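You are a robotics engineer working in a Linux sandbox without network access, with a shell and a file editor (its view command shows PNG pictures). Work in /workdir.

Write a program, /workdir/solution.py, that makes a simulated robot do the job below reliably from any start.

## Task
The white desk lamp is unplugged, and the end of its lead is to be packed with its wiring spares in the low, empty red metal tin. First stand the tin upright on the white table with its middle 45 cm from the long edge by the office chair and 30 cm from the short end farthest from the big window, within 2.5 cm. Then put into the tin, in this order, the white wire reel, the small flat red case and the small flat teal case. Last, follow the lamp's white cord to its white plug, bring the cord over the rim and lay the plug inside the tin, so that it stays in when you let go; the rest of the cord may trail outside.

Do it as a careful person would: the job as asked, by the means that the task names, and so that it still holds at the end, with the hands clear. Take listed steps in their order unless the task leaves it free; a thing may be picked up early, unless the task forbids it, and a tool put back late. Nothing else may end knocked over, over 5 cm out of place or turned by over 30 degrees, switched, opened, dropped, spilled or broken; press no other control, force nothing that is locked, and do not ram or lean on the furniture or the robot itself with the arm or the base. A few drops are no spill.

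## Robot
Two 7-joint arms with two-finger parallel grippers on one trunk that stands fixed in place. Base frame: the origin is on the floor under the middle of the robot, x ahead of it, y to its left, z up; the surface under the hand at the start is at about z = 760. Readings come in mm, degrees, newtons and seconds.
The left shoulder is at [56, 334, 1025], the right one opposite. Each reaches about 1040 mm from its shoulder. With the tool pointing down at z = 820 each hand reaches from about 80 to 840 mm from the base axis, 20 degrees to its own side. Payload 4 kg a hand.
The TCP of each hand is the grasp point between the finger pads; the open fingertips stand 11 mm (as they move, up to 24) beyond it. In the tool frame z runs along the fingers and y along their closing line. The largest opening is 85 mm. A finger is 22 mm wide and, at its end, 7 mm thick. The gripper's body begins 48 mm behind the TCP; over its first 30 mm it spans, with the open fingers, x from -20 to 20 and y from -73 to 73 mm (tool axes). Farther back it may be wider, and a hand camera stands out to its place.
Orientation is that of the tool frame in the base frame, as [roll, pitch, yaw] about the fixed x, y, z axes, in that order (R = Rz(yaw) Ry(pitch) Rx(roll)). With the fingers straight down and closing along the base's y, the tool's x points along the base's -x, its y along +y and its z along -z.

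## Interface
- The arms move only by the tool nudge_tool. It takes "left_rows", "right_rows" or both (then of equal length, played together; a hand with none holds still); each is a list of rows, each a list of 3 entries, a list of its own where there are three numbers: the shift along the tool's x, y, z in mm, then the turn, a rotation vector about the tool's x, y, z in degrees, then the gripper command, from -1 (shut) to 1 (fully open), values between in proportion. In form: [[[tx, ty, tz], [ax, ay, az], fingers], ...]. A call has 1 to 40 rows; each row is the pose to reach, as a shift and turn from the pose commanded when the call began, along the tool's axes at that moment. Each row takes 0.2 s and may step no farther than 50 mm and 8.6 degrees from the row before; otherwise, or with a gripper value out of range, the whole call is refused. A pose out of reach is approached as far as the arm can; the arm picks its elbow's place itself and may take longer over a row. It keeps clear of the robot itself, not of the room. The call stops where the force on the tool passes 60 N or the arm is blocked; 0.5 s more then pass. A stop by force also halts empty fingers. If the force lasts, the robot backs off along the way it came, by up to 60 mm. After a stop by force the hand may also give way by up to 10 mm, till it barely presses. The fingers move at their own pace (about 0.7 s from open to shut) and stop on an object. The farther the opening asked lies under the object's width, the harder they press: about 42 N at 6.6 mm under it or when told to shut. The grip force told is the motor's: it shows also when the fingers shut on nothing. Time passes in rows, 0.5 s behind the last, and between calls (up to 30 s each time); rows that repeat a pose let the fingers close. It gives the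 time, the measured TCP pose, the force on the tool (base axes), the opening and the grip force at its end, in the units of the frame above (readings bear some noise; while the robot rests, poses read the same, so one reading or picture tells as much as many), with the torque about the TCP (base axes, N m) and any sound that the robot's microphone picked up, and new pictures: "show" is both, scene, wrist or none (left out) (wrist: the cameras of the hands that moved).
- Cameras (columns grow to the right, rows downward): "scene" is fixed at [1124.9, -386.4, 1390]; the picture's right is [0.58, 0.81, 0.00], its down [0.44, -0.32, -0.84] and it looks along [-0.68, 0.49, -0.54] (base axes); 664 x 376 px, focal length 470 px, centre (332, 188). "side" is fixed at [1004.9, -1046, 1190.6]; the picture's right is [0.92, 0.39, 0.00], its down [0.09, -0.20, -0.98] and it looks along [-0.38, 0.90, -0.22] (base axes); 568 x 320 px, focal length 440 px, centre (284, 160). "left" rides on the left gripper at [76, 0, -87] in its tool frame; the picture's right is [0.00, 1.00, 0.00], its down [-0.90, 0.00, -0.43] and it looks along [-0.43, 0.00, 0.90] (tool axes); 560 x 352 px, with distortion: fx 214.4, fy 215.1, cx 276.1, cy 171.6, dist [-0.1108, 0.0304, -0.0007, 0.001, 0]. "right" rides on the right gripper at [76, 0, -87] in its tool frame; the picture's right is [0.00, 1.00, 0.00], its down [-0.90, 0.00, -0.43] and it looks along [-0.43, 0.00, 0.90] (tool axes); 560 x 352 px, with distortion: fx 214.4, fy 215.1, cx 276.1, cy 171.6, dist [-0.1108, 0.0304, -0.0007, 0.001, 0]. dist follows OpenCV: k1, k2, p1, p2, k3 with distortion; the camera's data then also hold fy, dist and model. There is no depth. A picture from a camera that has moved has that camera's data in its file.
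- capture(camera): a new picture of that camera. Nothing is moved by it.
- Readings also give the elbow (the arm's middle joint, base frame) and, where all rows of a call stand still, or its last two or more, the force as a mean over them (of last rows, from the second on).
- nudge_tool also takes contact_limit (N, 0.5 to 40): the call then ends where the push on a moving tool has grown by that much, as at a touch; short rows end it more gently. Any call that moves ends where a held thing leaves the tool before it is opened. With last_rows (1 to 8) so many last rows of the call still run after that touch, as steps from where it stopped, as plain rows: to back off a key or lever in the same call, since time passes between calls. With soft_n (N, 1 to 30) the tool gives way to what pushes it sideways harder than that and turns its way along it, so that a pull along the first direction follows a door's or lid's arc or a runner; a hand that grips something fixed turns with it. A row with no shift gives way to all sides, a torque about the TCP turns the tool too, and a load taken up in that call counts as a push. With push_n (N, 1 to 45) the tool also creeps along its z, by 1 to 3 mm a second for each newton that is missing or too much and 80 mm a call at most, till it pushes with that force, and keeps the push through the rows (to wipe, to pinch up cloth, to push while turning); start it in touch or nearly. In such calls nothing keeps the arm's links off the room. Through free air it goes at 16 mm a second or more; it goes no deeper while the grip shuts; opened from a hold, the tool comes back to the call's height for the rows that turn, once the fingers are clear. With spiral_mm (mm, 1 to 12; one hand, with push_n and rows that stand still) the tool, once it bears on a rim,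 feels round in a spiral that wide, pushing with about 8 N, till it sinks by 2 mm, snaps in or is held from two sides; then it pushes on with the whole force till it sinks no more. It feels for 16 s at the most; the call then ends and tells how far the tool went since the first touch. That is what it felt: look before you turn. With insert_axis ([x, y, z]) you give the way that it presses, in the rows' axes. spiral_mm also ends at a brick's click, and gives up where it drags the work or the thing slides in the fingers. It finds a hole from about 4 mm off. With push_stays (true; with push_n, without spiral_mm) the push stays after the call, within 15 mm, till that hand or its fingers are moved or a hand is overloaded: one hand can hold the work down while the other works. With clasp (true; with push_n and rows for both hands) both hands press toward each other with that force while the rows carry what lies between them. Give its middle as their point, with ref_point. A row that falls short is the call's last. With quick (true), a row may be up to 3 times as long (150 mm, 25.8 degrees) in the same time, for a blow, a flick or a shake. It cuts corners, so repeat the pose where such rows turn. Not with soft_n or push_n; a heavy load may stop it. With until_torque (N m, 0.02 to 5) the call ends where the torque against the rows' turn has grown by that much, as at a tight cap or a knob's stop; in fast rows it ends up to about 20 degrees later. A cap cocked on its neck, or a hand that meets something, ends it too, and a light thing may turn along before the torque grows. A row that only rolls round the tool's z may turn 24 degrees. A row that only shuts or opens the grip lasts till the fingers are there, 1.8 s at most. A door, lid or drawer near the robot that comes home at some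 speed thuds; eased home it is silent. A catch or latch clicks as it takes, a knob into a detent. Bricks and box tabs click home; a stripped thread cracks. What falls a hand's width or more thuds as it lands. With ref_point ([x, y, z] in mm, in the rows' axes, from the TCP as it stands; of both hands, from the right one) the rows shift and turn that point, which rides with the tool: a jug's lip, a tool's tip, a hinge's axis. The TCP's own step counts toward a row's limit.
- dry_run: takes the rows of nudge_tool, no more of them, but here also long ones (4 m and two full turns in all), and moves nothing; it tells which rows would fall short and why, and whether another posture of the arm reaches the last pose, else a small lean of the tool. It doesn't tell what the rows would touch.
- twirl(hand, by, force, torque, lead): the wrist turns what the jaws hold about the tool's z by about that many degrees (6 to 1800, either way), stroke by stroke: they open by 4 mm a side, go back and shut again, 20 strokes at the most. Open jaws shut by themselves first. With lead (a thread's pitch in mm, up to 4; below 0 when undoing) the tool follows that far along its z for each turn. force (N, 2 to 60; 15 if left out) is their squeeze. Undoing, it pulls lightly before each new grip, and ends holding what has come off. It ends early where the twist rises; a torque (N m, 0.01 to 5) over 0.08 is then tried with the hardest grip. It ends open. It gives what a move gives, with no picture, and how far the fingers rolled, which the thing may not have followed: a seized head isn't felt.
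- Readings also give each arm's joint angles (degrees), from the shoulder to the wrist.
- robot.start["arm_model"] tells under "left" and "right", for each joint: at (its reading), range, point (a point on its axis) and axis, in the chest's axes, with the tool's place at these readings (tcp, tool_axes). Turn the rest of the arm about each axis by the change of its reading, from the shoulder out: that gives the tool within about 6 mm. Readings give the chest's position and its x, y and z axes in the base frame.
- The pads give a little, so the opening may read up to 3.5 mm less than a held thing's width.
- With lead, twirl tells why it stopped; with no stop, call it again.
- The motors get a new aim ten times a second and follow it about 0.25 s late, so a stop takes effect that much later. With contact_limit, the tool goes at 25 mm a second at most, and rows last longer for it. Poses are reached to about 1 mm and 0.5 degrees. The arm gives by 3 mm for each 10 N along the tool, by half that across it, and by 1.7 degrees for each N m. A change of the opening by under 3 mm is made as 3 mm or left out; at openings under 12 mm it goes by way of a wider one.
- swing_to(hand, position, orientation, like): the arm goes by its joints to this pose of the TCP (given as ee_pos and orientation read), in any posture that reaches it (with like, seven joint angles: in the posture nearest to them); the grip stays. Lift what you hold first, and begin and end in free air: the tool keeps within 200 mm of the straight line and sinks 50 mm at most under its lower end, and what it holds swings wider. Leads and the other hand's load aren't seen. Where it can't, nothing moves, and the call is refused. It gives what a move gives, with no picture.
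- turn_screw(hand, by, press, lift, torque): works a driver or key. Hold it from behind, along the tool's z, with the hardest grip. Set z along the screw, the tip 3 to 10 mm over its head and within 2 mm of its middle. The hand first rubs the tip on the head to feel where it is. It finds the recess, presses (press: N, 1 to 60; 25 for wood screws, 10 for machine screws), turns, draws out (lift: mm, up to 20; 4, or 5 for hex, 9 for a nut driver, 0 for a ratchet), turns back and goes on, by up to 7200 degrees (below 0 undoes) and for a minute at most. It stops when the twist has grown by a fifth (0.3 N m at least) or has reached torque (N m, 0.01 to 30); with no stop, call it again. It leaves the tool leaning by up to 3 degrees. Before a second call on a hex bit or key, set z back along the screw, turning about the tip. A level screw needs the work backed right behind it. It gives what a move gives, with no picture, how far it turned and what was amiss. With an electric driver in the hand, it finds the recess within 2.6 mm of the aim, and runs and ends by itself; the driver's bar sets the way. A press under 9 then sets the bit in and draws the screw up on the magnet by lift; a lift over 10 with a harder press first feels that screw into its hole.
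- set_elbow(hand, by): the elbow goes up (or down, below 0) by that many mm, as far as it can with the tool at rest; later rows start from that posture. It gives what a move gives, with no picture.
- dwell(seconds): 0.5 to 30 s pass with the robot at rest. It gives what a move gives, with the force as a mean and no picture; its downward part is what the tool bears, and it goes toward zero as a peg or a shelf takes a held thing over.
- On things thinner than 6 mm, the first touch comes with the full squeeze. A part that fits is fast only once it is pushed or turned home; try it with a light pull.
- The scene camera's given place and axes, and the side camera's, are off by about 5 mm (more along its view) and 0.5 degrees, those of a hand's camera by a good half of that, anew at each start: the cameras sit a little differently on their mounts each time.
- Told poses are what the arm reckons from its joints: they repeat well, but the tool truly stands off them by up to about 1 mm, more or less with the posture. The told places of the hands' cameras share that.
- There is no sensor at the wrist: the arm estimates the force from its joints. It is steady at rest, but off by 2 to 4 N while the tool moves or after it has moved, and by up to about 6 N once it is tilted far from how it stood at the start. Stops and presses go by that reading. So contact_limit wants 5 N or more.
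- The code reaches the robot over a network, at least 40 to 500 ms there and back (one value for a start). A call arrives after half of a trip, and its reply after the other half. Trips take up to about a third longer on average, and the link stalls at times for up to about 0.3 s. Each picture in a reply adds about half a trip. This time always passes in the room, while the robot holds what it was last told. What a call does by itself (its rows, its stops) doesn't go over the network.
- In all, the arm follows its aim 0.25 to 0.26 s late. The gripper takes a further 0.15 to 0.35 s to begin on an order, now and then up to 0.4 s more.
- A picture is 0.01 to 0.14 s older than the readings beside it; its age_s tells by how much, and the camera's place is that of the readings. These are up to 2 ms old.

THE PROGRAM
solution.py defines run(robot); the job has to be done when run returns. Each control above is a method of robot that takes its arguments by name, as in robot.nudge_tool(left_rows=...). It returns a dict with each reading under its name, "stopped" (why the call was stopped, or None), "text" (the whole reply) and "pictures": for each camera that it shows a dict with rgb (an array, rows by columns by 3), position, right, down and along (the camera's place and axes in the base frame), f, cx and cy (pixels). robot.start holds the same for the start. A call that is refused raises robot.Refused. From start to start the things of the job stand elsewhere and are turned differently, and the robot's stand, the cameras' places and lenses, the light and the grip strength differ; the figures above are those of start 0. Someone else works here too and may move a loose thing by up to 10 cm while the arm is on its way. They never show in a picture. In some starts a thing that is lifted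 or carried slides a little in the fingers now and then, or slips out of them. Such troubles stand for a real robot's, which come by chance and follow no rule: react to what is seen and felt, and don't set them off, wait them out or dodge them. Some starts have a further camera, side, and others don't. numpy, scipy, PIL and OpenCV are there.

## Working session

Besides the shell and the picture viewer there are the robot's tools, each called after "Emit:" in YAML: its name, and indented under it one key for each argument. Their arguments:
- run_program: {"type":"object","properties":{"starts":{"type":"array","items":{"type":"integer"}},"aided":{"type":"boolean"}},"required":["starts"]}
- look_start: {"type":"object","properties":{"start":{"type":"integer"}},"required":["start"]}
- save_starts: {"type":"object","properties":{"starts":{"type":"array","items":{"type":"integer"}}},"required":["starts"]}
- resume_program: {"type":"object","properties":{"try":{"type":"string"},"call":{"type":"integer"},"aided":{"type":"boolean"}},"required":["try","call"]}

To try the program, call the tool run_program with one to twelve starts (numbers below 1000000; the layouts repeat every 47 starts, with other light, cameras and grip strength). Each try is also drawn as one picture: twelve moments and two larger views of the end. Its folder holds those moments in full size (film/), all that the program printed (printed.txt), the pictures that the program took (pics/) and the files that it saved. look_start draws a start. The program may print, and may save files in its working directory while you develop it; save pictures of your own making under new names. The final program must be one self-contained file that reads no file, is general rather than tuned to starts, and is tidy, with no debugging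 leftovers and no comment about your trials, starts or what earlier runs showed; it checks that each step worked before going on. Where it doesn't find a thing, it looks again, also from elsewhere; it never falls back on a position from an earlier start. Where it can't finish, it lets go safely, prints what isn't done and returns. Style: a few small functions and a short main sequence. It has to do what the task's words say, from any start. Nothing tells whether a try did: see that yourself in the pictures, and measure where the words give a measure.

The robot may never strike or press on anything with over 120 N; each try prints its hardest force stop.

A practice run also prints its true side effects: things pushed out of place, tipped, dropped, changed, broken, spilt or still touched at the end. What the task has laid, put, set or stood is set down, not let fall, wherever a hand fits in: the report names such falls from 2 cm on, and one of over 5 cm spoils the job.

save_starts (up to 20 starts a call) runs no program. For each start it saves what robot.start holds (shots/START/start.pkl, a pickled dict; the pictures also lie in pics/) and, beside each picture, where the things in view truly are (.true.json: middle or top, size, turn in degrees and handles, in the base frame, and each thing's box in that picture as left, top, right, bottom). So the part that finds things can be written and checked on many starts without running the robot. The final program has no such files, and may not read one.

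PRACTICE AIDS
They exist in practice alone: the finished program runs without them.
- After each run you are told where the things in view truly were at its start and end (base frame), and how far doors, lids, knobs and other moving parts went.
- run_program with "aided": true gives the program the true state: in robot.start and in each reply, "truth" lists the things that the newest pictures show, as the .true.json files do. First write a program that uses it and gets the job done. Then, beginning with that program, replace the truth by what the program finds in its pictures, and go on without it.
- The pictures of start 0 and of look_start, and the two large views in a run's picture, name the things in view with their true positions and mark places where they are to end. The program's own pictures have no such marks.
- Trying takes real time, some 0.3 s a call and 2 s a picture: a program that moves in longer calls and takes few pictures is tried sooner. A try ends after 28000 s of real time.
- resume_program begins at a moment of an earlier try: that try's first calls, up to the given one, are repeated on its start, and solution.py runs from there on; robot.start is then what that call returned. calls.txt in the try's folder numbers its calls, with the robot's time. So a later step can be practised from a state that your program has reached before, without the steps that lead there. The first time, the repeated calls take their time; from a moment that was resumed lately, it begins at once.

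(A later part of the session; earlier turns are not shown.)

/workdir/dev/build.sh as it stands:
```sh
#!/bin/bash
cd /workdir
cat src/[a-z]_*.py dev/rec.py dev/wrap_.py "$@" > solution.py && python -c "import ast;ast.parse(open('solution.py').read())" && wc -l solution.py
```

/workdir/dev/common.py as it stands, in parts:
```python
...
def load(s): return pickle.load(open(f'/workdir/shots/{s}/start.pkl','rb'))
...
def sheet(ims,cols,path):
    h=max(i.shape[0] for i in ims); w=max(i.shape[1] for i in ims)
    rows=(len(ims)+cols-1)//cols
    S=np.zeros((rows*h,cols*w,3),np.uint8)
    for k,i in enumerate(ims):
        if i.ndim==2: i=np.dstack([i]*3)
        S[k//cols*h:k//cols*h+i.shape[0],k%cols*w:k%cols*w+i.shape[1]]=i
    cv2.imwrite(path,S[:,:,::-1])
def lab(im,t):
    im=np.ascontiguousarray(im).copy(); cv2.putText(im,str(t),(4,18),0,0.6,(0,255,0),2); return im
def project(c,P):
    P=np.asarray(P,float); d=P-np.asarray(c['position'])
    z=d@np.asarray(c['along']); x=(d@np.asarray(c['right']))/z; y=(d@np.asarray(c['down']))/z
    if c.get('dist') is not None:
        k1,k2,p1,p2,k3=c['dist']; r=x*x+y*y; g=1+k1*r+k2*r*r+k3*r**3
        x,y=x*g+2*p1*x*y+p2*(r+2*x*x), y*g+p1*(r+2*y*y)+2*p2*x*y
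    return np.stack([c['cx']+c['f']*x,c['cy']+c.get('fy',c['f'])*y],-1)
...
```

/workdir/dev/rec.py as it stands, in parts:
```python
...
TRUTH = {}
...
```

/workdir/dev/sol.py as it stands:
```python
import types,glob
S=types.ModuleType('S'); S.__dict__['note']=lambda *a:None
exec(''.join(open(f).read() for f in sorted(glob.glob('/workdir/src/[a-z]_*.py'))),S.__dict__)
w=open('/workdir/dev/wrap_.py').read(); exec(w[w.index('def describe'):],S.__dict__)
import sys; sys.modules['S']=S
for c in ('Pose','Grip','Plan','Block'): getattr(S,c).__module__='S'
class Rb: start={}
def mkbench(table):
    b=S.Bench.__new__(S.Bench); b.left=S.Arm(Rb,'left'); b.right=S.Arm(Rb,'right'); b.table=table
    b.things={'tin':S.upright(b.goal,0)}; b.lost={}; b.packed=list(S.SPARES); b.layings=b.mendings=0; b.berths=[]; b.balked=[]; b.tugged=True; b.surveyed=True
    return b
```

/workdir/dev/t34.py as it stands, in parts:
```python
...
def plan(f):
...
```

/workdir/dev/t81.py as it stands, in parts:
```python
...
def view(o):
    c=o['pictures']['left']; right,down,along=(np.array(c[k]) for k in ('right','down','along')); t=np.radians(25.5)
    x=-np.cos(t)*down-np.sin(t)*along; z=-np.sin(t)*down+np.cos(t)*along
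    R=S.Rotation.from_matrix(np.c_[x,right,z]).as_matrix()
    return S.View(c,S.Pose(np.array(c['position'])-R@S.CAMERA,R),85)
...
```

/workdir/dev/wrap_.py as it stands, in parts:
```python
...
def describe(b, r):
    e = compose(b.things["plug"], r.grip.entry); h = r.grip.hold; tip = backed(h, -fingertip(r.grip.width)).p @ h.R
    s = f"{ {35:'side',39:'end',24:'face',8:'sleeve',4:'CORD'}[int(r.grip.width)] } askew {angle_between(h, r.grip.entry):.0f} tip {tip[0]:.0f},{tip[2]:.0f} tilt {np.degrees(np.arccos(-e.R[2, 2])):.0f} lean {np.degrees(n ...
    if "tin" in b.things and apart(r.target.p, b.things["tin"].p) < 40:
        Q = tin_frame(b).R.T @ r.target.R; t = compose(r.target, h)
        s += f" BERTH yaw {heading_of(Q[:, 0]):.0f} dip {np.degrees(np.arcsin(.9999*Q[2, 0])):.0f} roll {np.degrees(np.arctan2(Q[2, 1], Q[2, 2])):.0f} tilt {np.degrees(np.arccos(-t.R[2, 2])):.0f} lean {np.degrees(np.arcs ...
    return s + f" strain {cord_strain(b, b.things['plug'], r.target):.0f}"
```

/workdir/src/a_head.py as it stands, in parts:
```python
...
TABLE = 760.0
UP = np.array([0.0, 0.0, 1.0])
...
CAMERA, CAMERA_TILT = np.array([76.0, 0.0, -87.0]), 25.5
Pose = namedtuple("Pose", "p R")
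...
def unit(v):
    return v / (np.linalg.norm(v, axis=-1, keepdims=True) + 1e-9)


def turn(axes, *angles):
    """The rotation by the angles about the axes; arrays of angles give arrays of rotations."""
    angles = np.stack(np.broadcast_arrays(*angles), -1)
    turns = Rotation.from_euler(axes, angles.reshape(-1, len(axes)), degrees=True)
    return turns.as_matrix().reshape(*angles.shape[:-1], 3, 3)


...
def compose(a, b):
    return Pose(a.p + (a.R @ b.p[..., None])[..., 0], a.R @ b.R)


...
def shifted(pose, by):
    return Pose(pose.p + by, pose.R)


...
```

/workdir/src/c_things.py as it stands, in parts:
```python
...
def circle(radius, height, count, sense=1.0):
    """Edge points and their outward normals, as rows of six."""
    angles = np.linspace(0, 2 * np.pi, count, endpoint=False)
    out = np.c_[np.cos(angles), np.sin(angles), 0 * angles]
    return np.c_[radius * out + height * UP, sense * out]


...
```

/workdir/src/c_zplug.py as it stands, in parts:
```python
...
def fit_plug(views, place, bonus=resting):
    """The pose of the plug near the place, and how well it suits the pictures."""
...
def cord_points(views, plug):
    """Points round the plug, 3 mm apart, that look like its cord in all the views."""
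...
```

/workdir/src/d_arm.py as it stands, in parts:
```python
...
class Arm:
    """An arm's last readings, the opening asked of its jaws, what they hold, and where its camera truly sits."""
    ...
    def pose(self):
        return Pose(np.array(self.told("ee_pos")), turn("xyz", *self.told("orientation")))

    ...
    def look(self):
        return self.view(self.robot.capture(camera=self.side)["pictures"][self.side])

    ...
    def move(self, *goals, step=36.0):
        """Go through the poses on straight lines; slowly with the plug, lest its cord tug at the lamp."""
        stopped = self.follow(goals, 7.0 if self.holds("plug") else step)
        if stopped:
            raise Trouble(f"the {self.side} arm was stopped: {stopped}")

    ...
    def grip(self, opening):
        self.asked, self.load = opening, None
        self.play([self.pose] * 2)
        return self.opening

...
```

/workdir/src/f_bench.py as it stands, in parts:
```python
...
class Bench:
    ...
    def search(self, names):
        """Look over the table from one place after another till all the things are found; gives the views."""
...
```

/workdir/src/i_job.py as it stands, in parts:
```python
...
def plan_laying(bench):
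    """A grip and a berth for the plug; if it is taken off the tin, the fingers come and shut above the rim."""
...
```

View /workdir/tmp/a.png

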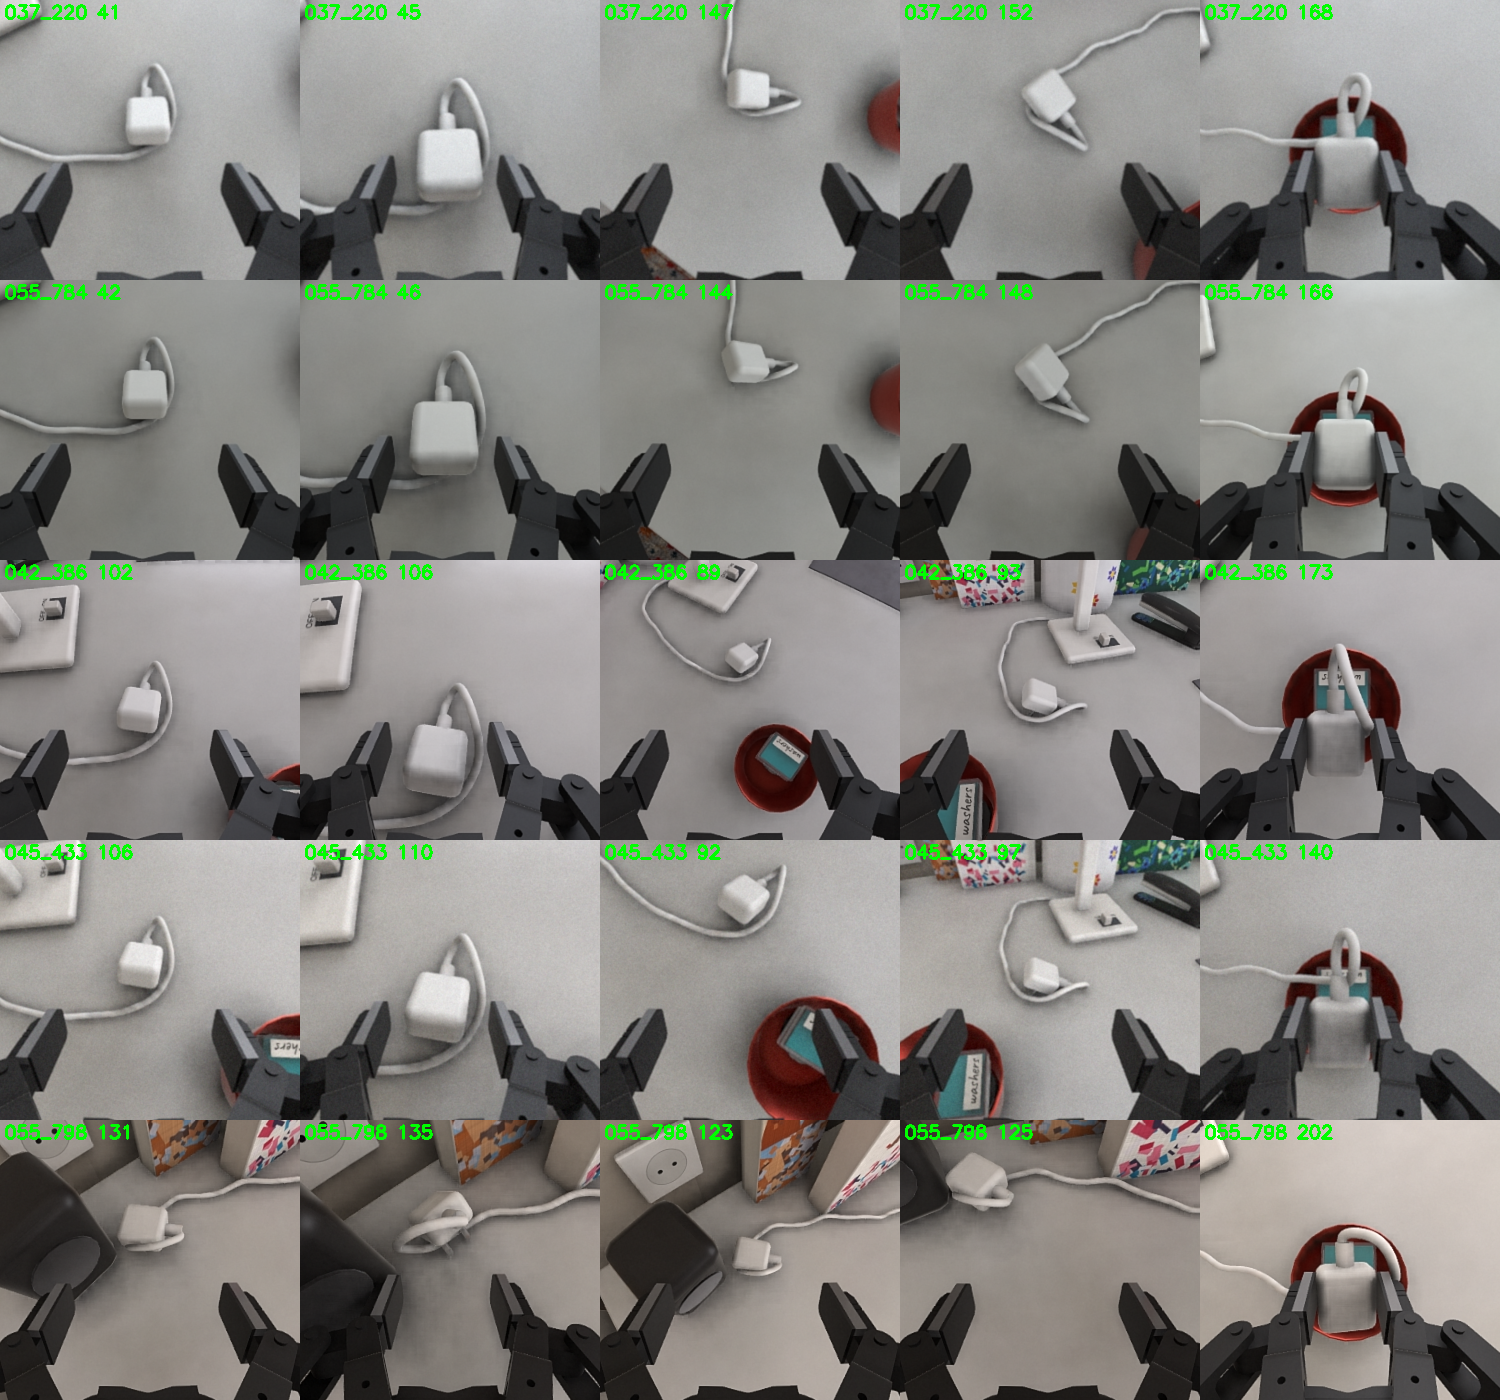

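```bash
cd /workdir/dev; cat res_lib.py; echo ----; cat res8.py; echo ----; sed -n 1,45p wrap_.py; sed -n '144,172p' ../runs/061_start2382/calls.txt | cut -c1-60 | tr '\n' ';'
```

```text
TOPS = [(1082, -474), (1153, -403), (1117, -438), (1117, -367), (1082, -403), (1153, -474)]
def make_bench(robot):
    bench = Bench.__new__(Bench)
    bench.left, bench.right = Arm(robot, "left"), Arm(robot, "right")
    bench.things, bench.lost, bench.packed, bench.cord, bench.layings, bench.mendings, bench.surveyed = {}, {}, list(SPARES), np.zeros((0, 3)), 0, 0, True
    bench.berths = []; bench.balked = []; bench.tugged = True
    bench.left.look(); robot.capture(camera="scene")
    R = turn("z", -45); tin = np.r_[TRUTH["tin"]["centre"][:2], TABLE]
    bench.table = Pose(tin - R @ GOAL, R); bench.things["tin"] = upright(tin, 0)
    bench.things["plug"] = upright(TRUTH["plug"]["centre"], 0)
    return bench
def tell(robot, bench, tag):
    print(tag, rel(bench, "plug"), "tin", np.round(np.array(TRUTH["tin"]["centre"][:2]) - bench.goal[:2]), "lamp", TRUTH.get("desk lamp", {}).get("yaw"))
def experiment(robot, berths):
    global plug_berths
    bench, every = make_bench(robot), plug_berths
    for yaw, dip, roll in berths:
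        def narrow(bench, plug):
            R = turn("ZYX", *np.array(list(product((yaw,), (-dip,), (roll - 10, roll, roll + 10)))).T)
            h = np.maximum(berth_heights(R), [[56], [64]]).ravel(); R = np.tile(R, (2, 1, 1))
            b = compose(tin_frame(bench), Pose((h[:, None] + 3) * UP + [GAP, 0, 0], R))
            return [(Pose(b.p[i], b.R[i]), h[i] - 50 + 5 * (i % 3 != 1)) for i in range(6)]
        try:
            recover(bench)
            plug = fresh_plug(bench)
            plug_berths = narrow
            plan = None if at_tin(bench, plug) else plan_laying(bench)
            if at_tin(bench, plug):
                fetch_plug(bench); fresh_plug(bench); plan = plan_laying(bench)
            if plan is None: print(yaw, dip, roll, "no plan"); continue
            take(bench, "plug", plan); lower_plug(bench, plan); inspect_tin(bench); robot.capture(camera="scene")
            tell(robot, bench, f"{yaw} {dip} {roll} mark {plan.mark:.0f}")
        except Trouble as t: print(yaw, dip, roll, t)
----
_B = []
_init = Bench.__init__
def _binit(self, robot):
    self.left, self.right = Arm(robot, "left"), Arm(robot, "right")
    self.things, self.lost, self.packed, self.cord, self.layings, self.mendings, self.surveyed = {}, {}, list(SPARES), np.zeros((0, 3)), LAYINGS, 0, True
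    self.berths = [upright((0, 0, 0), 0)] * LAYINGS; self.balked = []; self.tugged = True
    self.left.asked = self.left.opening
    self.left.look(); robot.capture(camera="scene")
    R = turn("z", -45); tin = np.r_[TRUTH["tin"]["centre"][:2], TABLE]; base = np.array([749.2, 70.8, TABLE])
    goal = GOAL_AT if GOAL_AT is not None else base + 35.355 * np.round((tin - base) / 35.355)
    self.table = Pose(goal - R @ GOAL, R); self.things["tin"] = upright(tin, 0); _B.append(self)
Bench.__init__ = _binit
def RESUME(robot):
    _run(robot); robot.capture(camera="scene"); b = _B[0]
    print("END", rel(b, "plug"), "lamp", TRUTH.get("desk lamp", {}).get("yaw", 999) + 45, "layings", b.layings)
LAYINGS, GOAL_AT = 1, None
----

_run = run
def rel(bench, n):
    t = TRUTH.get(n)
    if not t or "tin" not in TRUTH: return ""
    R = turn("z", bench.left.bearing(bench.goal) - 35)
    return f"{n} {np.round((np.array(t['centre']) - np.r_[TRUTH['tin']['centre'][:2], 760]) @ R).astype(int).tolist()} t{t['tilt']}"
def _logged(f):
    def g(*a, **k):
        note(">>", f.__name__, *[x for x in a if isinstance(x, str)])
        try: r = f(*a, **k)
        finally:
            b = a[0]
            if f.__name__ in ("check_tin",) and TRUTH: note("   in tin:", *[rel(b, n) for n in (*SPARES, "plug")], "tin-goal", np.array(TRUTH["tin"]["centre"][:2]) - b.goal[:2], "tilt", TRUTH["tin"]["tilt"])
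        if f.__name__ == "plan_move": note("   plan", r and (r.arm.side, r.grip.opening, round(float(r.grip.cost), 1), ((r.target.p - b.table.p) @ b.table.R).round().tolist(), "mark", round(float(r.mark), 1)), describe(b, r) if r and a[1] == "plug" else "")
        return r
    return g
for _n in ("stand_tin", "pack", "lay_plug", "fetch_plug", "fetch_near", "find_plug", "check_tin", "plan_move", "inspect_tin"):
    globals()[_n] = _logged(globals()[_n])
_fit_plug = fit_plug
def fit_plug(views, place, *a, **k):
    r = _fit_plug(views, place, *a, **k)
    if sys._getframe(1).f_code.co_name == "inspect_plug":
        b = sys._getframe(1).f_locals["bench"]; t = TRUTH.get("plug")
        note("   plug", (r[0].p - b.table.p) @ b.table.R, "boot", heading_of(r[0].R[:, 0]) + 45, "pitch", np.degrees(np.arcsin(r[0].R[2, 0])), "roll", np.degrees(np.arcsin(r[0].R[2, 1])), "up", r[0].R[2, 2], "score", r[1] * 100, *(["err", r[0].p - 9.5 * r[0].R[:, 2] - t["centre"], wrap(heading_of(r[0].R[:, 1]) - t["yaw"]), "tilt", t["tilt"]] if t else []))
    return r
import sys
_fit = fit
def fit(view, image, name, places, *a):
    pose, score = _fit(view, image, name, places, *a)
    t = TRUTH.get(name)
    note("   fit", name, len(places), round(score * 100), pose.p[:2], *(["err", pose.p[:2] - t["centre"][:2], wrap(heading_of(pose.R[:, 0]) - t["yaw"] - 90) * ("case" in name)] if t else []))
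    return pose, score
def run(robot):
    robot = Recorder(robot)
    try: RESUME(robot) if RESUME else _run(robot)
    finally: robot.save()
RESUME = None

def describe(b, r):
    e = compose(b.things["plug"], r.grip.entry); h = r.grip.hold; tip = backed(h, -fingertip(r.grip.width)).p @ h.R
    s = f"{ {35:'side',39:'end',24:'face',8:'sleeve',4:'CORD'}[int(r.grip.width)] } askew {angle_between(h, r.grip.entry):.0f} tip {tip[0]:.0f},{tip[2]:.0f} tilt {np.degrees(np.arccos(-e.R[2, 2])):.0f} lean {np.degrees(np.arcsin(e.R[2, 1])):.0f} twist {b.left.twist(e):.0f} gap {room(b.left, batch([e]), r.grip.opening, b.blocks(['plug']))[0]:.0f}"
    if "tin" in b.things and apart(r.target.p, b.things["tin"].p) < 40:
        Q = tin_frame(b).R.T @ r.target.R; t = compose(r.target, h)
        s += f" BERTH yaw {heading_of(Q[:, 0]):.0f} dip {np.degrees(np.arcsin(.9999*Q[2, 0])):.0f} roll {np.degrees(np.arctan2(Q[2, 1], Q[2, 2])):.0f} tilt {np.degrees(np.arccos(-t.R[2, 2])):.0f} lean {np.degrees(np.arcsin(t.R[2, 1])):.0f} twist {b.left.twist(t):.0f}"
144 248.8 s nudge_tool;145 251.0 s nudge_tool;146 251.1 s capture;147 253.3 s nudge_tool;148 253.4 s capture;149 255.7 s nudge_tool;150 258.0 s nudge_tool;151 261.4 s set_elbow;152 262.2 s nudge_tool;153 262.4 s capture;154 263.9 s nudge_tool;155 266.3 s nudge_tool;156 268.4 s set_elbow;157 268.5 s capture;158 280.6 s nudge_tool;159 280.7 s capture;160 282.4 s nudge_tool;161 283.2 s nudge_tool;162 285.6 s nudge_tool;163 291.4 s nudge_tool;164 293.4 s nudge_tool;165 296.1 s nudge_tool;166 301.9 s nudge_tool;167 303.6 s set_elbow;168 305.4 s nudge_tool;169 305.5 s capture;170 306.6 s nudge_tool;171 308.9 s nudge_tool;172 310.3 s nudge_tool;
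```

```bash
cd /workdir/dev; cat ../runs/061_start2382/pics/201_left.json | head -c 300; echo; python - <<'E'
import json
c=json.load(open('/workdir/runs/061_start2382/pics/201_left.json'))
open('res9.py','w').write(f'''
CAM = {dict((k,c[k]) for k in ("position","right","down","along"))}
def RESUME(robot):
    arm = Arm(robot, "left"); arm.asked = 0
    s, c = np.sin(np.radians(CAMERA_TILT)), np.cos(np.radians(CAMERA_TILT))
    R = np.array([CAM["right"], CAM["down"], CAM["along"]]).T @ np.array([[0, 1, 0], [-c, 0, -s], [-s, 0, c]])
    R = Rotation.from_matrix(R).as_matrix(); goal = Pose(np.array(CAM["position"]) - R @ CAMERA, R)
    root = np.array([749.2, 70.8, TABLE]) + turn("z", -45) @ [180, 310, 0]
    def shot(tag):
        arm.look(); robot.capture(camera="scene"); print(tag, arm.pose.p.round(), arm.opening, "lamp", TRUTH.get("desk lamp", {{}}).get("yaw", 999) + 45)
    def tipped(pose, by):
        return Pose(pose.p, Rotation.from_rotvec(by * unit(np.cross(root - pose.p, UP)), degrees=True).as_matrix() @ pose.R)
    shot("lifted")
    EXPERIMENT(arm, goal, shot, tipped, root)
def EXPERIMENT(arm, goal, shot, tipped, root):
    up = shifted(arm.pose, 45 * UP)
    arm.move(up, step=7); shot("up")
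    arm.move(tipped(up, 45), step=7); shot("tipped")
    arm.move(tipped(goal, 45), step=7); shot("there")
    arm.move(goal, step=7); shot("untipped")
''')
E
bash build.sh dev/res9.py
```

```text
{"position": [762.3, 64.0, 997.2], "right": [-0.8215, -0.5702, 0.0033], "down": [-0.5701, 0.8212, -0.0248], "along": [0.0115, -0.0223, -0.9997], "f": 214.4, "cx": 276.1, "cy": 171.6, "fy": 215.1, "dist": [-0.1108, 0.0304, -0.0007, 0.001, 0], "model": "radial", "age_s": 0.02}
1643 solution.py
```

Emit:
resume_program:
  try: "061_start2382"
  call: 164
  aided: true

```text
start 2382: the program ran to its end; ended at 310 s after 14 calls; force stops 0; side effects: desk lamp plug is still touched; desk lamp cord is still touched; picture: runs/062_start2382/film.png
truly, at the start (base frame, mm): scrap tin middle [661.0, 33.0, 790.0], turned 157.0 degrees; art table top top [1082.0, -474.0, 760.0], turned -45.0 degrees; wire reel middle [657.0, -347.0, 770.0], turned -141.0 degrees; clip case middle [310.0, -64.0, 767.0], turned 136.0 degrees; washer case middle [767.0, -87.0, 767.0], turned -91.0 degrees; desk lamp plug middle [842.0, 153.0, 779.0], turned 23.0 degrees
truly, at the end (base frame, mm): scrap tin middle [754.0, 71.0, 790.0], turned 170.0 degrees; wire reel middle [762.0, 61.0, 774.0], turned 161.0 degrees; clip case middle [760.0, 61.0, 791.0], turned -147.0 degrees; washer case middle [762.0, 59.0, 805.0], turned -146.0 degrees; desk lamp plug middle [746.0, 90.0, 855.0], turned 34.0 degrees; desk lamp cord middle [846.0, 113.0, 819.0]; desk lamp middle [1045.0, 72.0, 980.0], turned -16.0 degrees; desk lamp head middle [979.0, -23.0, 1062.0], turned to -0.0 degrees (shut 0.0, open 70.0); desk lamp switch middle [1043.0, 33.0, 784.0], slid to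 0.0 (shut 0.0, open 16.0); box canvas middle [1124.0, 318.0, 860.0], turned -45.0 degrees
truly, parts that move: desk lamp head turns from 0 (shut) to 70 (open) degrees: -0 at the start, -0 to -0 on the way, -0 at the end; desk lamp switch slides from 0 (shut) to 16 (open) mm: 0 at the start, 0 to 0 on the way, 0 at the end
lifted [801. 258. 843.] 39.3 lamp 9.0
up [800. 258. 888.] 39.3 lamp 11.0
tipped [801. 260. 889.] 39.3 lamp 11.0
there [746.  88. 885.] 39.3 lamp 19.0
untipped [746.  86. 885.] 39.3 lamp 29.0
```

```bash
cd /workdir/dev; python - <<'E'
import pickle
from common import *
L=pickle.load(open('/workdir/runs/062_start2382/log.pkl','rb'))
ims=[lab(np.ascontiguousarray(cv2.resize(o['pictures']['left']['rgb'][110:340,170:390],None,fx=1.5,fy=1.5,interpolation=cv2.INTER_CUBIC)),n) for n,w,o in L[1:] if 'left' in o['pictures']]
sheet(ims,5,'/workdir/tmp/a.png')
E
python - <<'E'
import glob,re
rows=[]
for d in sorted(glob.glob('/workdir/runs/0[45]*/notes.txt')):
    run=d.split('/')[-2]
    if int(run[:3])<42: continue
    L=open(d).read().split('\n'); plan=None; w=None
    for i,l in enumerate(L):
        m=re.search(r"\) (\w+) askew (\d+) tip (\S+)",l)
        if m: plan=m; berth='BERTH' in l
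        m=re.match(r'\d+ (\S*) l t \S+ .* w (\S+)',l)
        if m and plan and re.search(r'take>grip',m[1]) : w=float(m[2])
        if m and plan and re.search(r'take>move',m[1]) and w is not None and w<46 and ('lay_plug' in m[1] or 'fetch_plug' in m[1]):
            w2=float(m[2])
            if w2<46: rows.append((plan[1],w,w2,run,int(run.split('start')[1])%47,'fetch' in m[1],plan[2])); w=None
import collections,pickle
pickle.dump(rows,open('/tmp/w.pkl','wb'))
for k in ('side','end','face','sleeve'):
    print(k,sorted(collections.Counter(round(r[2]) for r in rows if r[0]==k).items()))
for r in rows:
    if r[2]>{'side':36.6,'end':40.8,'face':25.5,'sleeve':10,'CORD':99}[r[0]]: print(r)
E
```

```text
side [(5, 1), (12, 2), (24, 2), (25, 1), (26, 2), (27, 4), (28, 1), (36, 58), (37, 29), (38, 11), (39, 6), (40, 5), (41, 1), (42, 2), (43, 2)]
end [(0, 1), (26, 1), (40, 2), (41, 17), (42, 13), (43, 2), (44, 5)]
face [(6, 1), (24, 18), (25, 5), (26, 1)]
sleeve [(5, 3), (9, 1), (10, 25), (11, 17), (18, 4), (30, 56)]
('end', 43.5, 42.9, '042_start377', 1, True, '0')
('end', 41.3, 41.3, '042_start377', 1, False, '8')
('end', 42.0, 41.7, '042_start378', 2, True, '0')
('end', 44.5, 44.5, '042_start380', 4, True, '0')
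('end', 41.6, 41.6, '042_start383', 7, True, '0')
('sleeve', 29.7, 29.7, '042_start384', 8, True, '0')
('sleeve', 30.1, 30.1, '042_start384', 8, True, '0')
('sleeve', 30.1, 30.1, '042_start384', 8, True, '0')
('sleeve', 29.7, 29.7, '042_start384', 8, False, '0')
('sleeve', 10.8, 10.8, '042_start384', 8, False, '0')
('sleeve', 30.1, 30.1, '042_start384', 8, False, '0')
('side', 36.8, 36.8, '042_start384', 8, False, '0')
('side', 36.9, 36.9, '042_start386', 10, True, '0')
('side', 42.6, 39.5, '042_start386', 10, False, '18')
('side', 36.9, 36.9, '042_start386', 10, False, '8')
('side', 42.8, 40.0, '042_start400', 24, False, '25')
('sleeve', 29.9, 29.9, '042_start447', 24, False, '0')
('sleeve', 10.3, 10.3, '042_start447', 24, False, '0')
('side', 37.4, 37.4, '045_start403', 27, False, '8')
('sleeve', 29.6, 29.6, '045_start403', 27, False, '0')
('sleeve', 30.3, 30.3, '045_start403', 27, False, '0')
('sleeve', 30.2, 30.2, '045_start405', 29, True, '0')
('sleeve', 18.0, 18.0, '045_start405', 29, True, '0')
('sleeve', 29.5, 29.5, '045_start405', 29, True, '0')
('sleeve', 29.9, 29.9, '045_start405', 29, False, '0')
('sleeve', 11.2, 11.2, '045_start405', 29, False, '0')
('end', 41.2, 41.2, '045_start430', 7, True, '0')
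('side', 36.7, 36.7, '045_start433', 10, True, '0')
('side', 36.9, 36.9, '045_start434', 11, False, '0')
('end', 41.5, 41.5, '045_start477', 7, True, '0')
('side', 36.9, 36.9, '045_start480', 10, True, '0')
('side', 36.9, 36.9, '045_start480', 10, False, '8')
('end', 40.9, 40.9, '045_start524', 7, True, '0')
('sleeve', 30.4, 30.4, '045_start524', 7, False, '0')
('sleeve', 10.8, 10.8, '045_start524', 7, False, '0')
('end', 42.9, 42.9, '045_start541', 24, False, '8')
('side', 37.2, 37.2, '045_start541', 24, False, '8')
('sleeve', 30.4, 30.4, '045_start588', 24, False, '0')
('sleeve', 10.5, 10.5, '045_start588', 24, False, '0')
('sleeve', 30.0, 30.0, '045_start588', 24, False, '0')
('sleeve', 10.5, 10.5, '045_start588', 24, False, '0')
('side', 37.4, 37.4, '045_start635', 24, False, '8')
('side', 42.5, 42.5, '045_start682', 24, False, '45')
('side', 42.9, 42.9, '045_start682', 24, False, '45')
('side', 43.7, 43.3, '045_start682', 24, False, '45')
('sleeve', 30.4, 30.4, '045_start682', 24, False, '0')
('sleeve', 10.5, 10.5, '045_start682', 24, False, '0')
('end', 41.7, 41.3, '045_start682', 24, False, '8')
('end', 41.1, 41.1, '052_start705', 0, True, '0')
('sleeve', 30.4, 30.4, '052_start705', 0, False, '0')
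('sleeve', 10.3, 10.3, '052_start705', 0, False, '0')
('side', 39.1, 39.1, '052_start706', 1, True, '0')
('side', 36.0, 36.7, '052_start706', 1, False, '25')
('sleeve', 30.4, 30.4, '052_start708', 3, False, '0')
('sleeve', 10.7, 10.7, '052_start708', 3, False, '0')
('sleeve', 30.4, 30.4, '052_start717', 12, True, '0')
('sleeve', 10.5, 10.5, '052_start717', 12, True, '0')
('sleeve', 30.0, 30.0, '052_start717', 12, False, '0')
('sleeve', 29.6, 29.6, '052_start717', 12, False, '0')
('sleeve', 11.1, 11.1, '052_start717', 12, False, '0')
('sleeve', 30.0, 30.0, '052_start718', 13, False, '0')
('sleeve', 10.4, 10.4, '052_start718', 13, False, '0')
('sleeve', 29.6, 29.6, '052_start719', 14, True, '0')
('sleeve', 10.8, 10.8, '052_start719', 14, True, '0')
('side', 38.4, 37.6, '052_start719', 14, False, '8')
('sleeve', 29.6, 29.6, '052_start719', 14, False, '0')
('sleeve', 10.8, 10.8, '052_start719', 14, False, '0')
('sleeve', 30.0, 30.4, '052_start719', 14, False, '0')
('sleeve', 10.4, 10.4, '052_start719', 14, False, '0')
('sleeve', 30.2, 30.2, '052_start725', 20, True, '0')
('sleeve', 30.2, 30.2, '052_start725', 20, False, '0')
('sleeve', 11.2, 10.8, '052_start725', 20, False, '0')
('side', 36.8, 36.8, '052_start727', 22, True, '0')
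('side', 37.2, 37.2, '052_start732', 27, False, '11')
('sleeve', 30.4, 30.4, '052_start735', 30, True, '0')
('side', 38.0, 37.6, '052_start735', 30, True, '0')
('sleeve', 29.6, 29.6, '052_start735', 30, False, '0')
('sleeve', 10.4, 10.4, '052_start735', 30, False, '0')
('side', 38.1, 38.1, '052_start736', 31, True, '0')
('side', 38.9, 38.1, '052_start736', 31, False, '29')
('side', 36.9, 36.9, '052_start740', 35, True, '0')
('end', 41.1, 41.1, '054_start754', 2, True, '0')
('end', 44.5, 44.5, '054_start756', 4, True, '0')
('sleeve', 29.6, 29.6, '054_start760', 8, False, '0')
('sleeve', 10.7, 10.7, '054_start760', 8, False, '0')
('side', 37.5, 37.5, '054_start761', 9, True, '0')
('side', 37.3, 37.3, '054_start763', 11, False, '0')
('end', 44.1, 43.7, '054_start770', 18, True, '0')
('side', 37.6, 37.6, '055_start773', 21, False, '11')
('side', 39.1, 37.9, '055_start773', 21, False, '16')
('end', 41.2, 41.2, '055_start775', 23, True, '0')
('sleeve', 30.0, 30.0, '055_start777', 25, False, '0')
('sleeve', 10.6, 10.6, '055_start777', 25, False, '0')
('side', 37.4, 37.1, '055_start778', 26, False, '8')
('sleeve', 18.4, 18.4, '055_start781', 29, True, '0')
('sleeve', 30.4, 30.4, '055_start781', 29, False, '0')
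('end', 41.2, 41.2, '055_start781', 29, False, '8')
('side', 37.1, 37.1, '055_start784', 32, False, '8')
('side', 37.1, 37.1, '055_start784', 32, False, '8')
('sleeve', 29.6, 29.6, '055_start784', 32, False, '0')
('side', 37.2, 37.2, '055_start785', 33, False, '0')
('sleeve', 30.5, 30.5, '055_start786', 34, True, '0')
('sleeve', 10.9, 10.9, '055_start786', 34, True, '0')
('side', 39.5, 39.2, '055_start786', 34, False, '16')
('sleeve', 18.0, 18.0, '055_start796', 44, True, '0')
('side', 39.4, 39.1, '055_start797', 45, True, '0')
('sleeve', 30.3, 30.3, '055_start797', 45, False, '0')
('sleeve', 10.9, 10.9, '055_start797', 45, False, '0')
('sleeve', 29.6, 29.6, '055_start798', 46, True, '0')
('side', 40.0, 39.3, '055_start798', 46, False, '11')
('side', 37.2, 37.2, '055_start798', 46, False, '18')
('side', 38.1, 38.1, '055_start798', 46, False, '25')
('end', 41.5, 41.5, '056_start759', 7, True, '0')
('side', 38.4, 37.6, '056_start762', 10, False, '18')
('sleeve', 29.6, 29.6, '056_start764', 12, True, '0')
('sleeve', 10.8, 10.8, '056_start764', 12, True, '0')
('side', 39.6, 38.8, '056_start764', 12, False, '29')
('sleeve', 18.4, 18.4, '056_start765', 13, True, '0')
('sleeve', 30.4, 30.4, '056_start765', 13, True, '0')
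('sleeve', 29.6, 29.6, '056_start766', 14, True, '0')
('sleeve', 10.9, 10.9, '056_start766', 14, True, '0')
('side', 41.7, 39.4, '056_start766', 14, False, '18')
('end', 41.5, 41.5, '056_start772', 20, False, '8')
('sleeve', 29.5, 29.5, '056_start772', 20, False, '0')
('sleeve', 10.8, 10.8, '056_start772', 20, False, '0')
('side', 36.9, 36.9, '056_start779', 27, False, '11')
('face', 26.5, 26.0, '056_start781', 29, True, '0')
('side', 36.8, 36.8, '056_start781', 29, False, '25')
('side', 40.0, 39.6, '056_start781', 29, False, '24')
('end', 44.5, 44.5, '056_start789', 37, True, '0')
('end', 42.5, 42.5, '056_start789', 37, False, '8')
('end', 43.9, 43.5, '056_start789', 37, False, '11')
('end', 41.6, 41.6, '056_start791', 39, False, '11')
('sleeve', 30.0, 30.0, '056_start791', 39, False, '0')
('sleeve', 10.4, 10.4, '056_start791', 39, False, '0')
('side', 37.4, 37.4, '056_start795', 43, True, '0')
('end', 41.3, 41.3, '056_start795', 43, False, '8')
('end', 42.1, 42.1, '056_start795', 43, False, '11')
('sleeve', 30.4, 30.4, '056_start795', 43, False, '0')
('sleeve', 10.5, 10.5, '056_start795', 43, False, '0')
('sleeve', 30.0, 30.0, '057_start1011', 24, False, '0')
('side', 40.2, 40.2, '057_start1011', 24, False, '11')
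('sleeve', 29.5, 29.5, '057_start1058', 24, False, '0')
('sleeve', 29.5, 29.5, '057_start1058', 24, False, '0')
('sleeve', 10.5, 10.5, '057_start1058', 24, False, '0')
('sleeve', 29.5, 30.0, '057_start1105', 24, False, '0')
('sleeve', 30.0, 30.0, '057_start1105', 24, False, '0')
('sleeve', 10.3, 10.3, '057_start1105', 24, False, '0')
('side', 37.7, 37.7, '057_start1152', 24, False, '18')
('sleeve', 30.4, 30.4, '057_start823', 24, False, '0')
('sleeve', 10.4, 10.4, '057_start823', 24, False, '0')
('side', 40.0, 40.0, '057_start870', 24, False, '23')
('sleeve', 30.1, 30.1, '057_start917', 24, False, '0')
('sleeve', 10.9, 10.4, '057_start917', 24, False, '0')
('sleeve', 30.4, 30.4, '058_start1199', 24, False, '0')
('side', 38.1, 37.4, '058_start1246', 24, False, '0')
('side', 41.5, 41.5, '058_start1293', 24, False, '25')
('side', 42.5, 41.2, '058_start1293', 24, False, '33')
('sleeve', 30.4, 30.4, '058_start1340', 24, False, '0')
('sleeve', 10.5, 10.5, '058_start1340', 24, False, '0')
('side', 37.1, 37.1, '058_start1340', 24, False, '8')
('sleeve', 30.0, 30.0, '058_start1340', 24, False, '0')
('sleeve', 10.1, 10.1, '058_start1340', 24, False, '0')
('sleeve', 30.0, 30.0, '058_start1340', 24, False, '0')
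('sleeve', 11.3, 11.3, '058_start1340', 24, False, '0')
('side', 38.4, 37.6, '058_start1387', 24, False, '11')
('end', 42.0, 42.0, '058_start806', 7, True, '0')
('end', 40.9, 40.9, '058_start806', 7, False, '0')
('sleeve', 30.0, 30.0, '058_start812', 13, True, '0')
('side', 36.9, 36.9, '058_start812', 13, False, '8')
('end', 42.3, 42.3, '058_start819', 20, False, '11')
('end', 42.4, 42.4, '058_start853', 7, True, '0')
('side', 36.7, 36.7, '058_start853', 7, False, '0')
('sleeve', 30.5, 30.5, '058_start853', 7, False, '0')
('sleeve', 10.5, 10.5, '058_start853', 7, False, '0')
('end', 42.5, 42.5, '058_start900', 7, True, '0')
('sleeve', 29.9, 29.9, '058_start900', 7, False, '0')
('sleeve', 10.4, 10.4, '058_start900', 7, False, '0')
('end', 42.5, 42.5, '058_start947', 7, True, '0')
('sleeve', 29.5, 29.5, '058_start947', 7, False, '0')
('sleeve', 11.3, 11.3, '058_start947', 7, False, '0')
```

View /workdir/tmp/a.png

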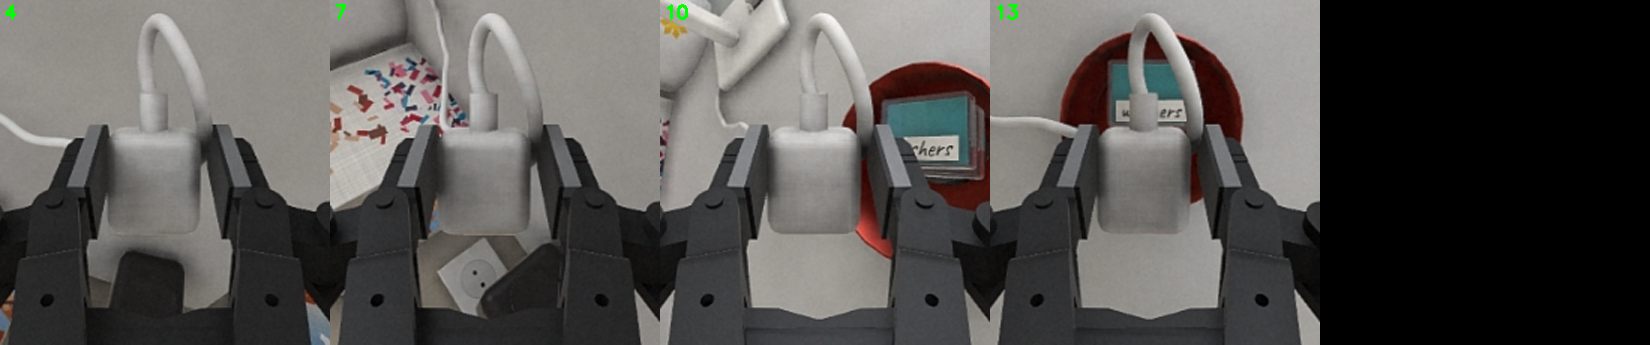

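```bash
cd /workdir/dev; sed -n '/^def cord_points/,/^def [a-z_]*(/p' ../src/c_zplug.py | head -40; sed -n '/^def cordless/,/^def [a-z_]*(/p' ../src/c_zplug.py | head -14; cat > t65.py <<'E'
import os; os.environ['OMP_NUM_THREADS']=os.environ['OPENBLAS_NUM_THREADS']='1'
from sol import *
import json,cv2,numpy as np
from common import sheet,lab
from scipy.spatial.transform import Rotation
def uview(run,n):
    c=json.load(open(f'/workdir/runs/{run}/pics/{n:03d}_left.json')); c['rgb']=cv2.imread(f'/workdir/runs/{run}/pics/{n:03d}_left.png')[...,::-1].copy()
    s,k=np.sin(np.radians(25.5)),np.cos(np.radians(25.5))
    R=Rotation.from_matrix(np.array([c['right'],c['down'],c['along']]).T@np.array([[0,1,0],[-k,0,-s],[-s,0,k]])).as_matrix()
    arm=S.Arm(Rb,'left'); arm.reading={'left_ee_pos':np.array(c['position'])-R@S.CAMERA,'left_orientation':Rotation.from_matrix(R).as_euler('xyz',degrees=True),'left_grip_width':85.2}
    return arm.view(c)
R45=S.turn('z',-45); goal=np.array([749.2,70.8,760]); ims=[]
if __name__=='__main__':
  for ns in ((177,183,187),(284,289,294)):
    V=[uview('061_start2382',n) for n in ns]; b=mkbench(S.Pose(goal-R45@S.GOAL,R45))
    plug,sc=S.fit_plug(V,np.array([800,255,785.])); b.things['plug']=plug; b.cord=S.cord_points(V,plug)
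    for k in range(3):
        p=S.plan_laying(b); e=S.compose(plug,p.grip.entry); print(ns,k,S.describe(b,p),'cost %.0f mark %.0f'%(p.grip.cost,p.mark)); b.balked.append(e)
    for v in V:
        c=v.project(plug.p[None])[0].astype(int); im=cv2.resize(np.ascontiguousarray(cv2.getRectSubPix(v.picture['rgb'],(140,140),tuple(map(float,c)))),None,fx=3,fy=3,interpolation=cv2.INTER_CUBIC)
        for q in v.project(b.cord): cv2.circle(im,tuple(((q-c+70)*3).astype(int)),2,(255,0,0),-1)
        ims.append(im)
  sheet(ims,3,'/workdir/tmp/a.png')
E
python t65.py
```

```text
def cord_points(views, plug):
    """Points round the plug, 3 mm apart, that look like its cord in all the views."""
    points = np.random.default_rng(0).uniform([-85, -85, TABLE - plug.p[2]], [85, 85, 100], (250000, 3)) + plug.p
    points = points[plug_distance(plug, points) > 5]
    for view in views:
        pixels, white = view.project(points), sample(view.grey, view.project(plug.p))
        ridges = sample(cv2.dilate(view.grey - cordless(view, plug.p), None), pixels)
        points = points[(ridges > 0.02) & (sample(view.grey, pixels) > white - 0.45)]
    ways = unit(np.array(list(product((-1.0, 0.0, 1.0), repeat=3))[:13]))
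    marks = np.nan_to_num([np.min([cord_marks(view, points, way) for view in views], 0) for way in ways])
    return 3 * np.unique(np.round(points[marks.max(0) > 0.03] / 3), axis=0)
def cordless(view, place):
    """The brightness map with bright lines as thin as the cord wiped out."""
    size = 2 * int(4 / view.millimetres(place) + 0.5) + 1
    image = cv2.morphologyEx(view.grey, cv2.MORPH_OPEN, cv2.getStructuringElement(cv2.MORPH_ELLIPSE, (size, size)))
    return np.where(view.hidden, np.float32(np.nan), cv2.GaussianBlur(image, (0, 0), 0.6))


def box_outline(C, R, eye):
(177, 183, 187) 0 side askew 11 tip 5,9 tilt 12 lean -7 twist 105 gap 30 BERTH yaw -0 dip 15 roll 0 tilt 27 lean 0 twist 36 strain 38 cost 12 mark -14
(177, 183, 187) 1 side askew 11 tip 0,0 tilt 9 lean -8 twist 90 gap 30 BERTH yaw -0 dip 15 roll 0 tilt 39 lean 0 twist 37 strain 38 cost 12 mark -21
(177, 183, 187) 2 side askew 11 tip 10,0 tilt 33 lean 3 twist 73 gap 30 BERTH yaw -15 dip 15 roll 0 tilt 3 lean 0 twist 128 strain 35 cost 12 mark -21
(284, 289, 294) 0 side askew 16 tip -0,4 tilt 12 lean 7 twist 123 gap 30 BERTH yaw -0 dip 15 roll 180 tilt 27 lean 0 twist 36 strain 46 cost 8 mark -42
(284, 289, 294) 1 side askew 0 tip 10,0 tilt 12 lean 4 twist 106 gap 30 BERTH yaw -0 dip 15 roll 180 tilt 27 lean 0 twist 36 strain 46 cost 17 mark -48
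(284, 289, 294) 2 side askew 0 tip 10,0 tilt 35 lean -4 twist 72 gap 30 BERTH yaw -15 dip 15 roll 180 tilt 3 lean -0 twist 128 strain 40 cost 12 mark -49
```

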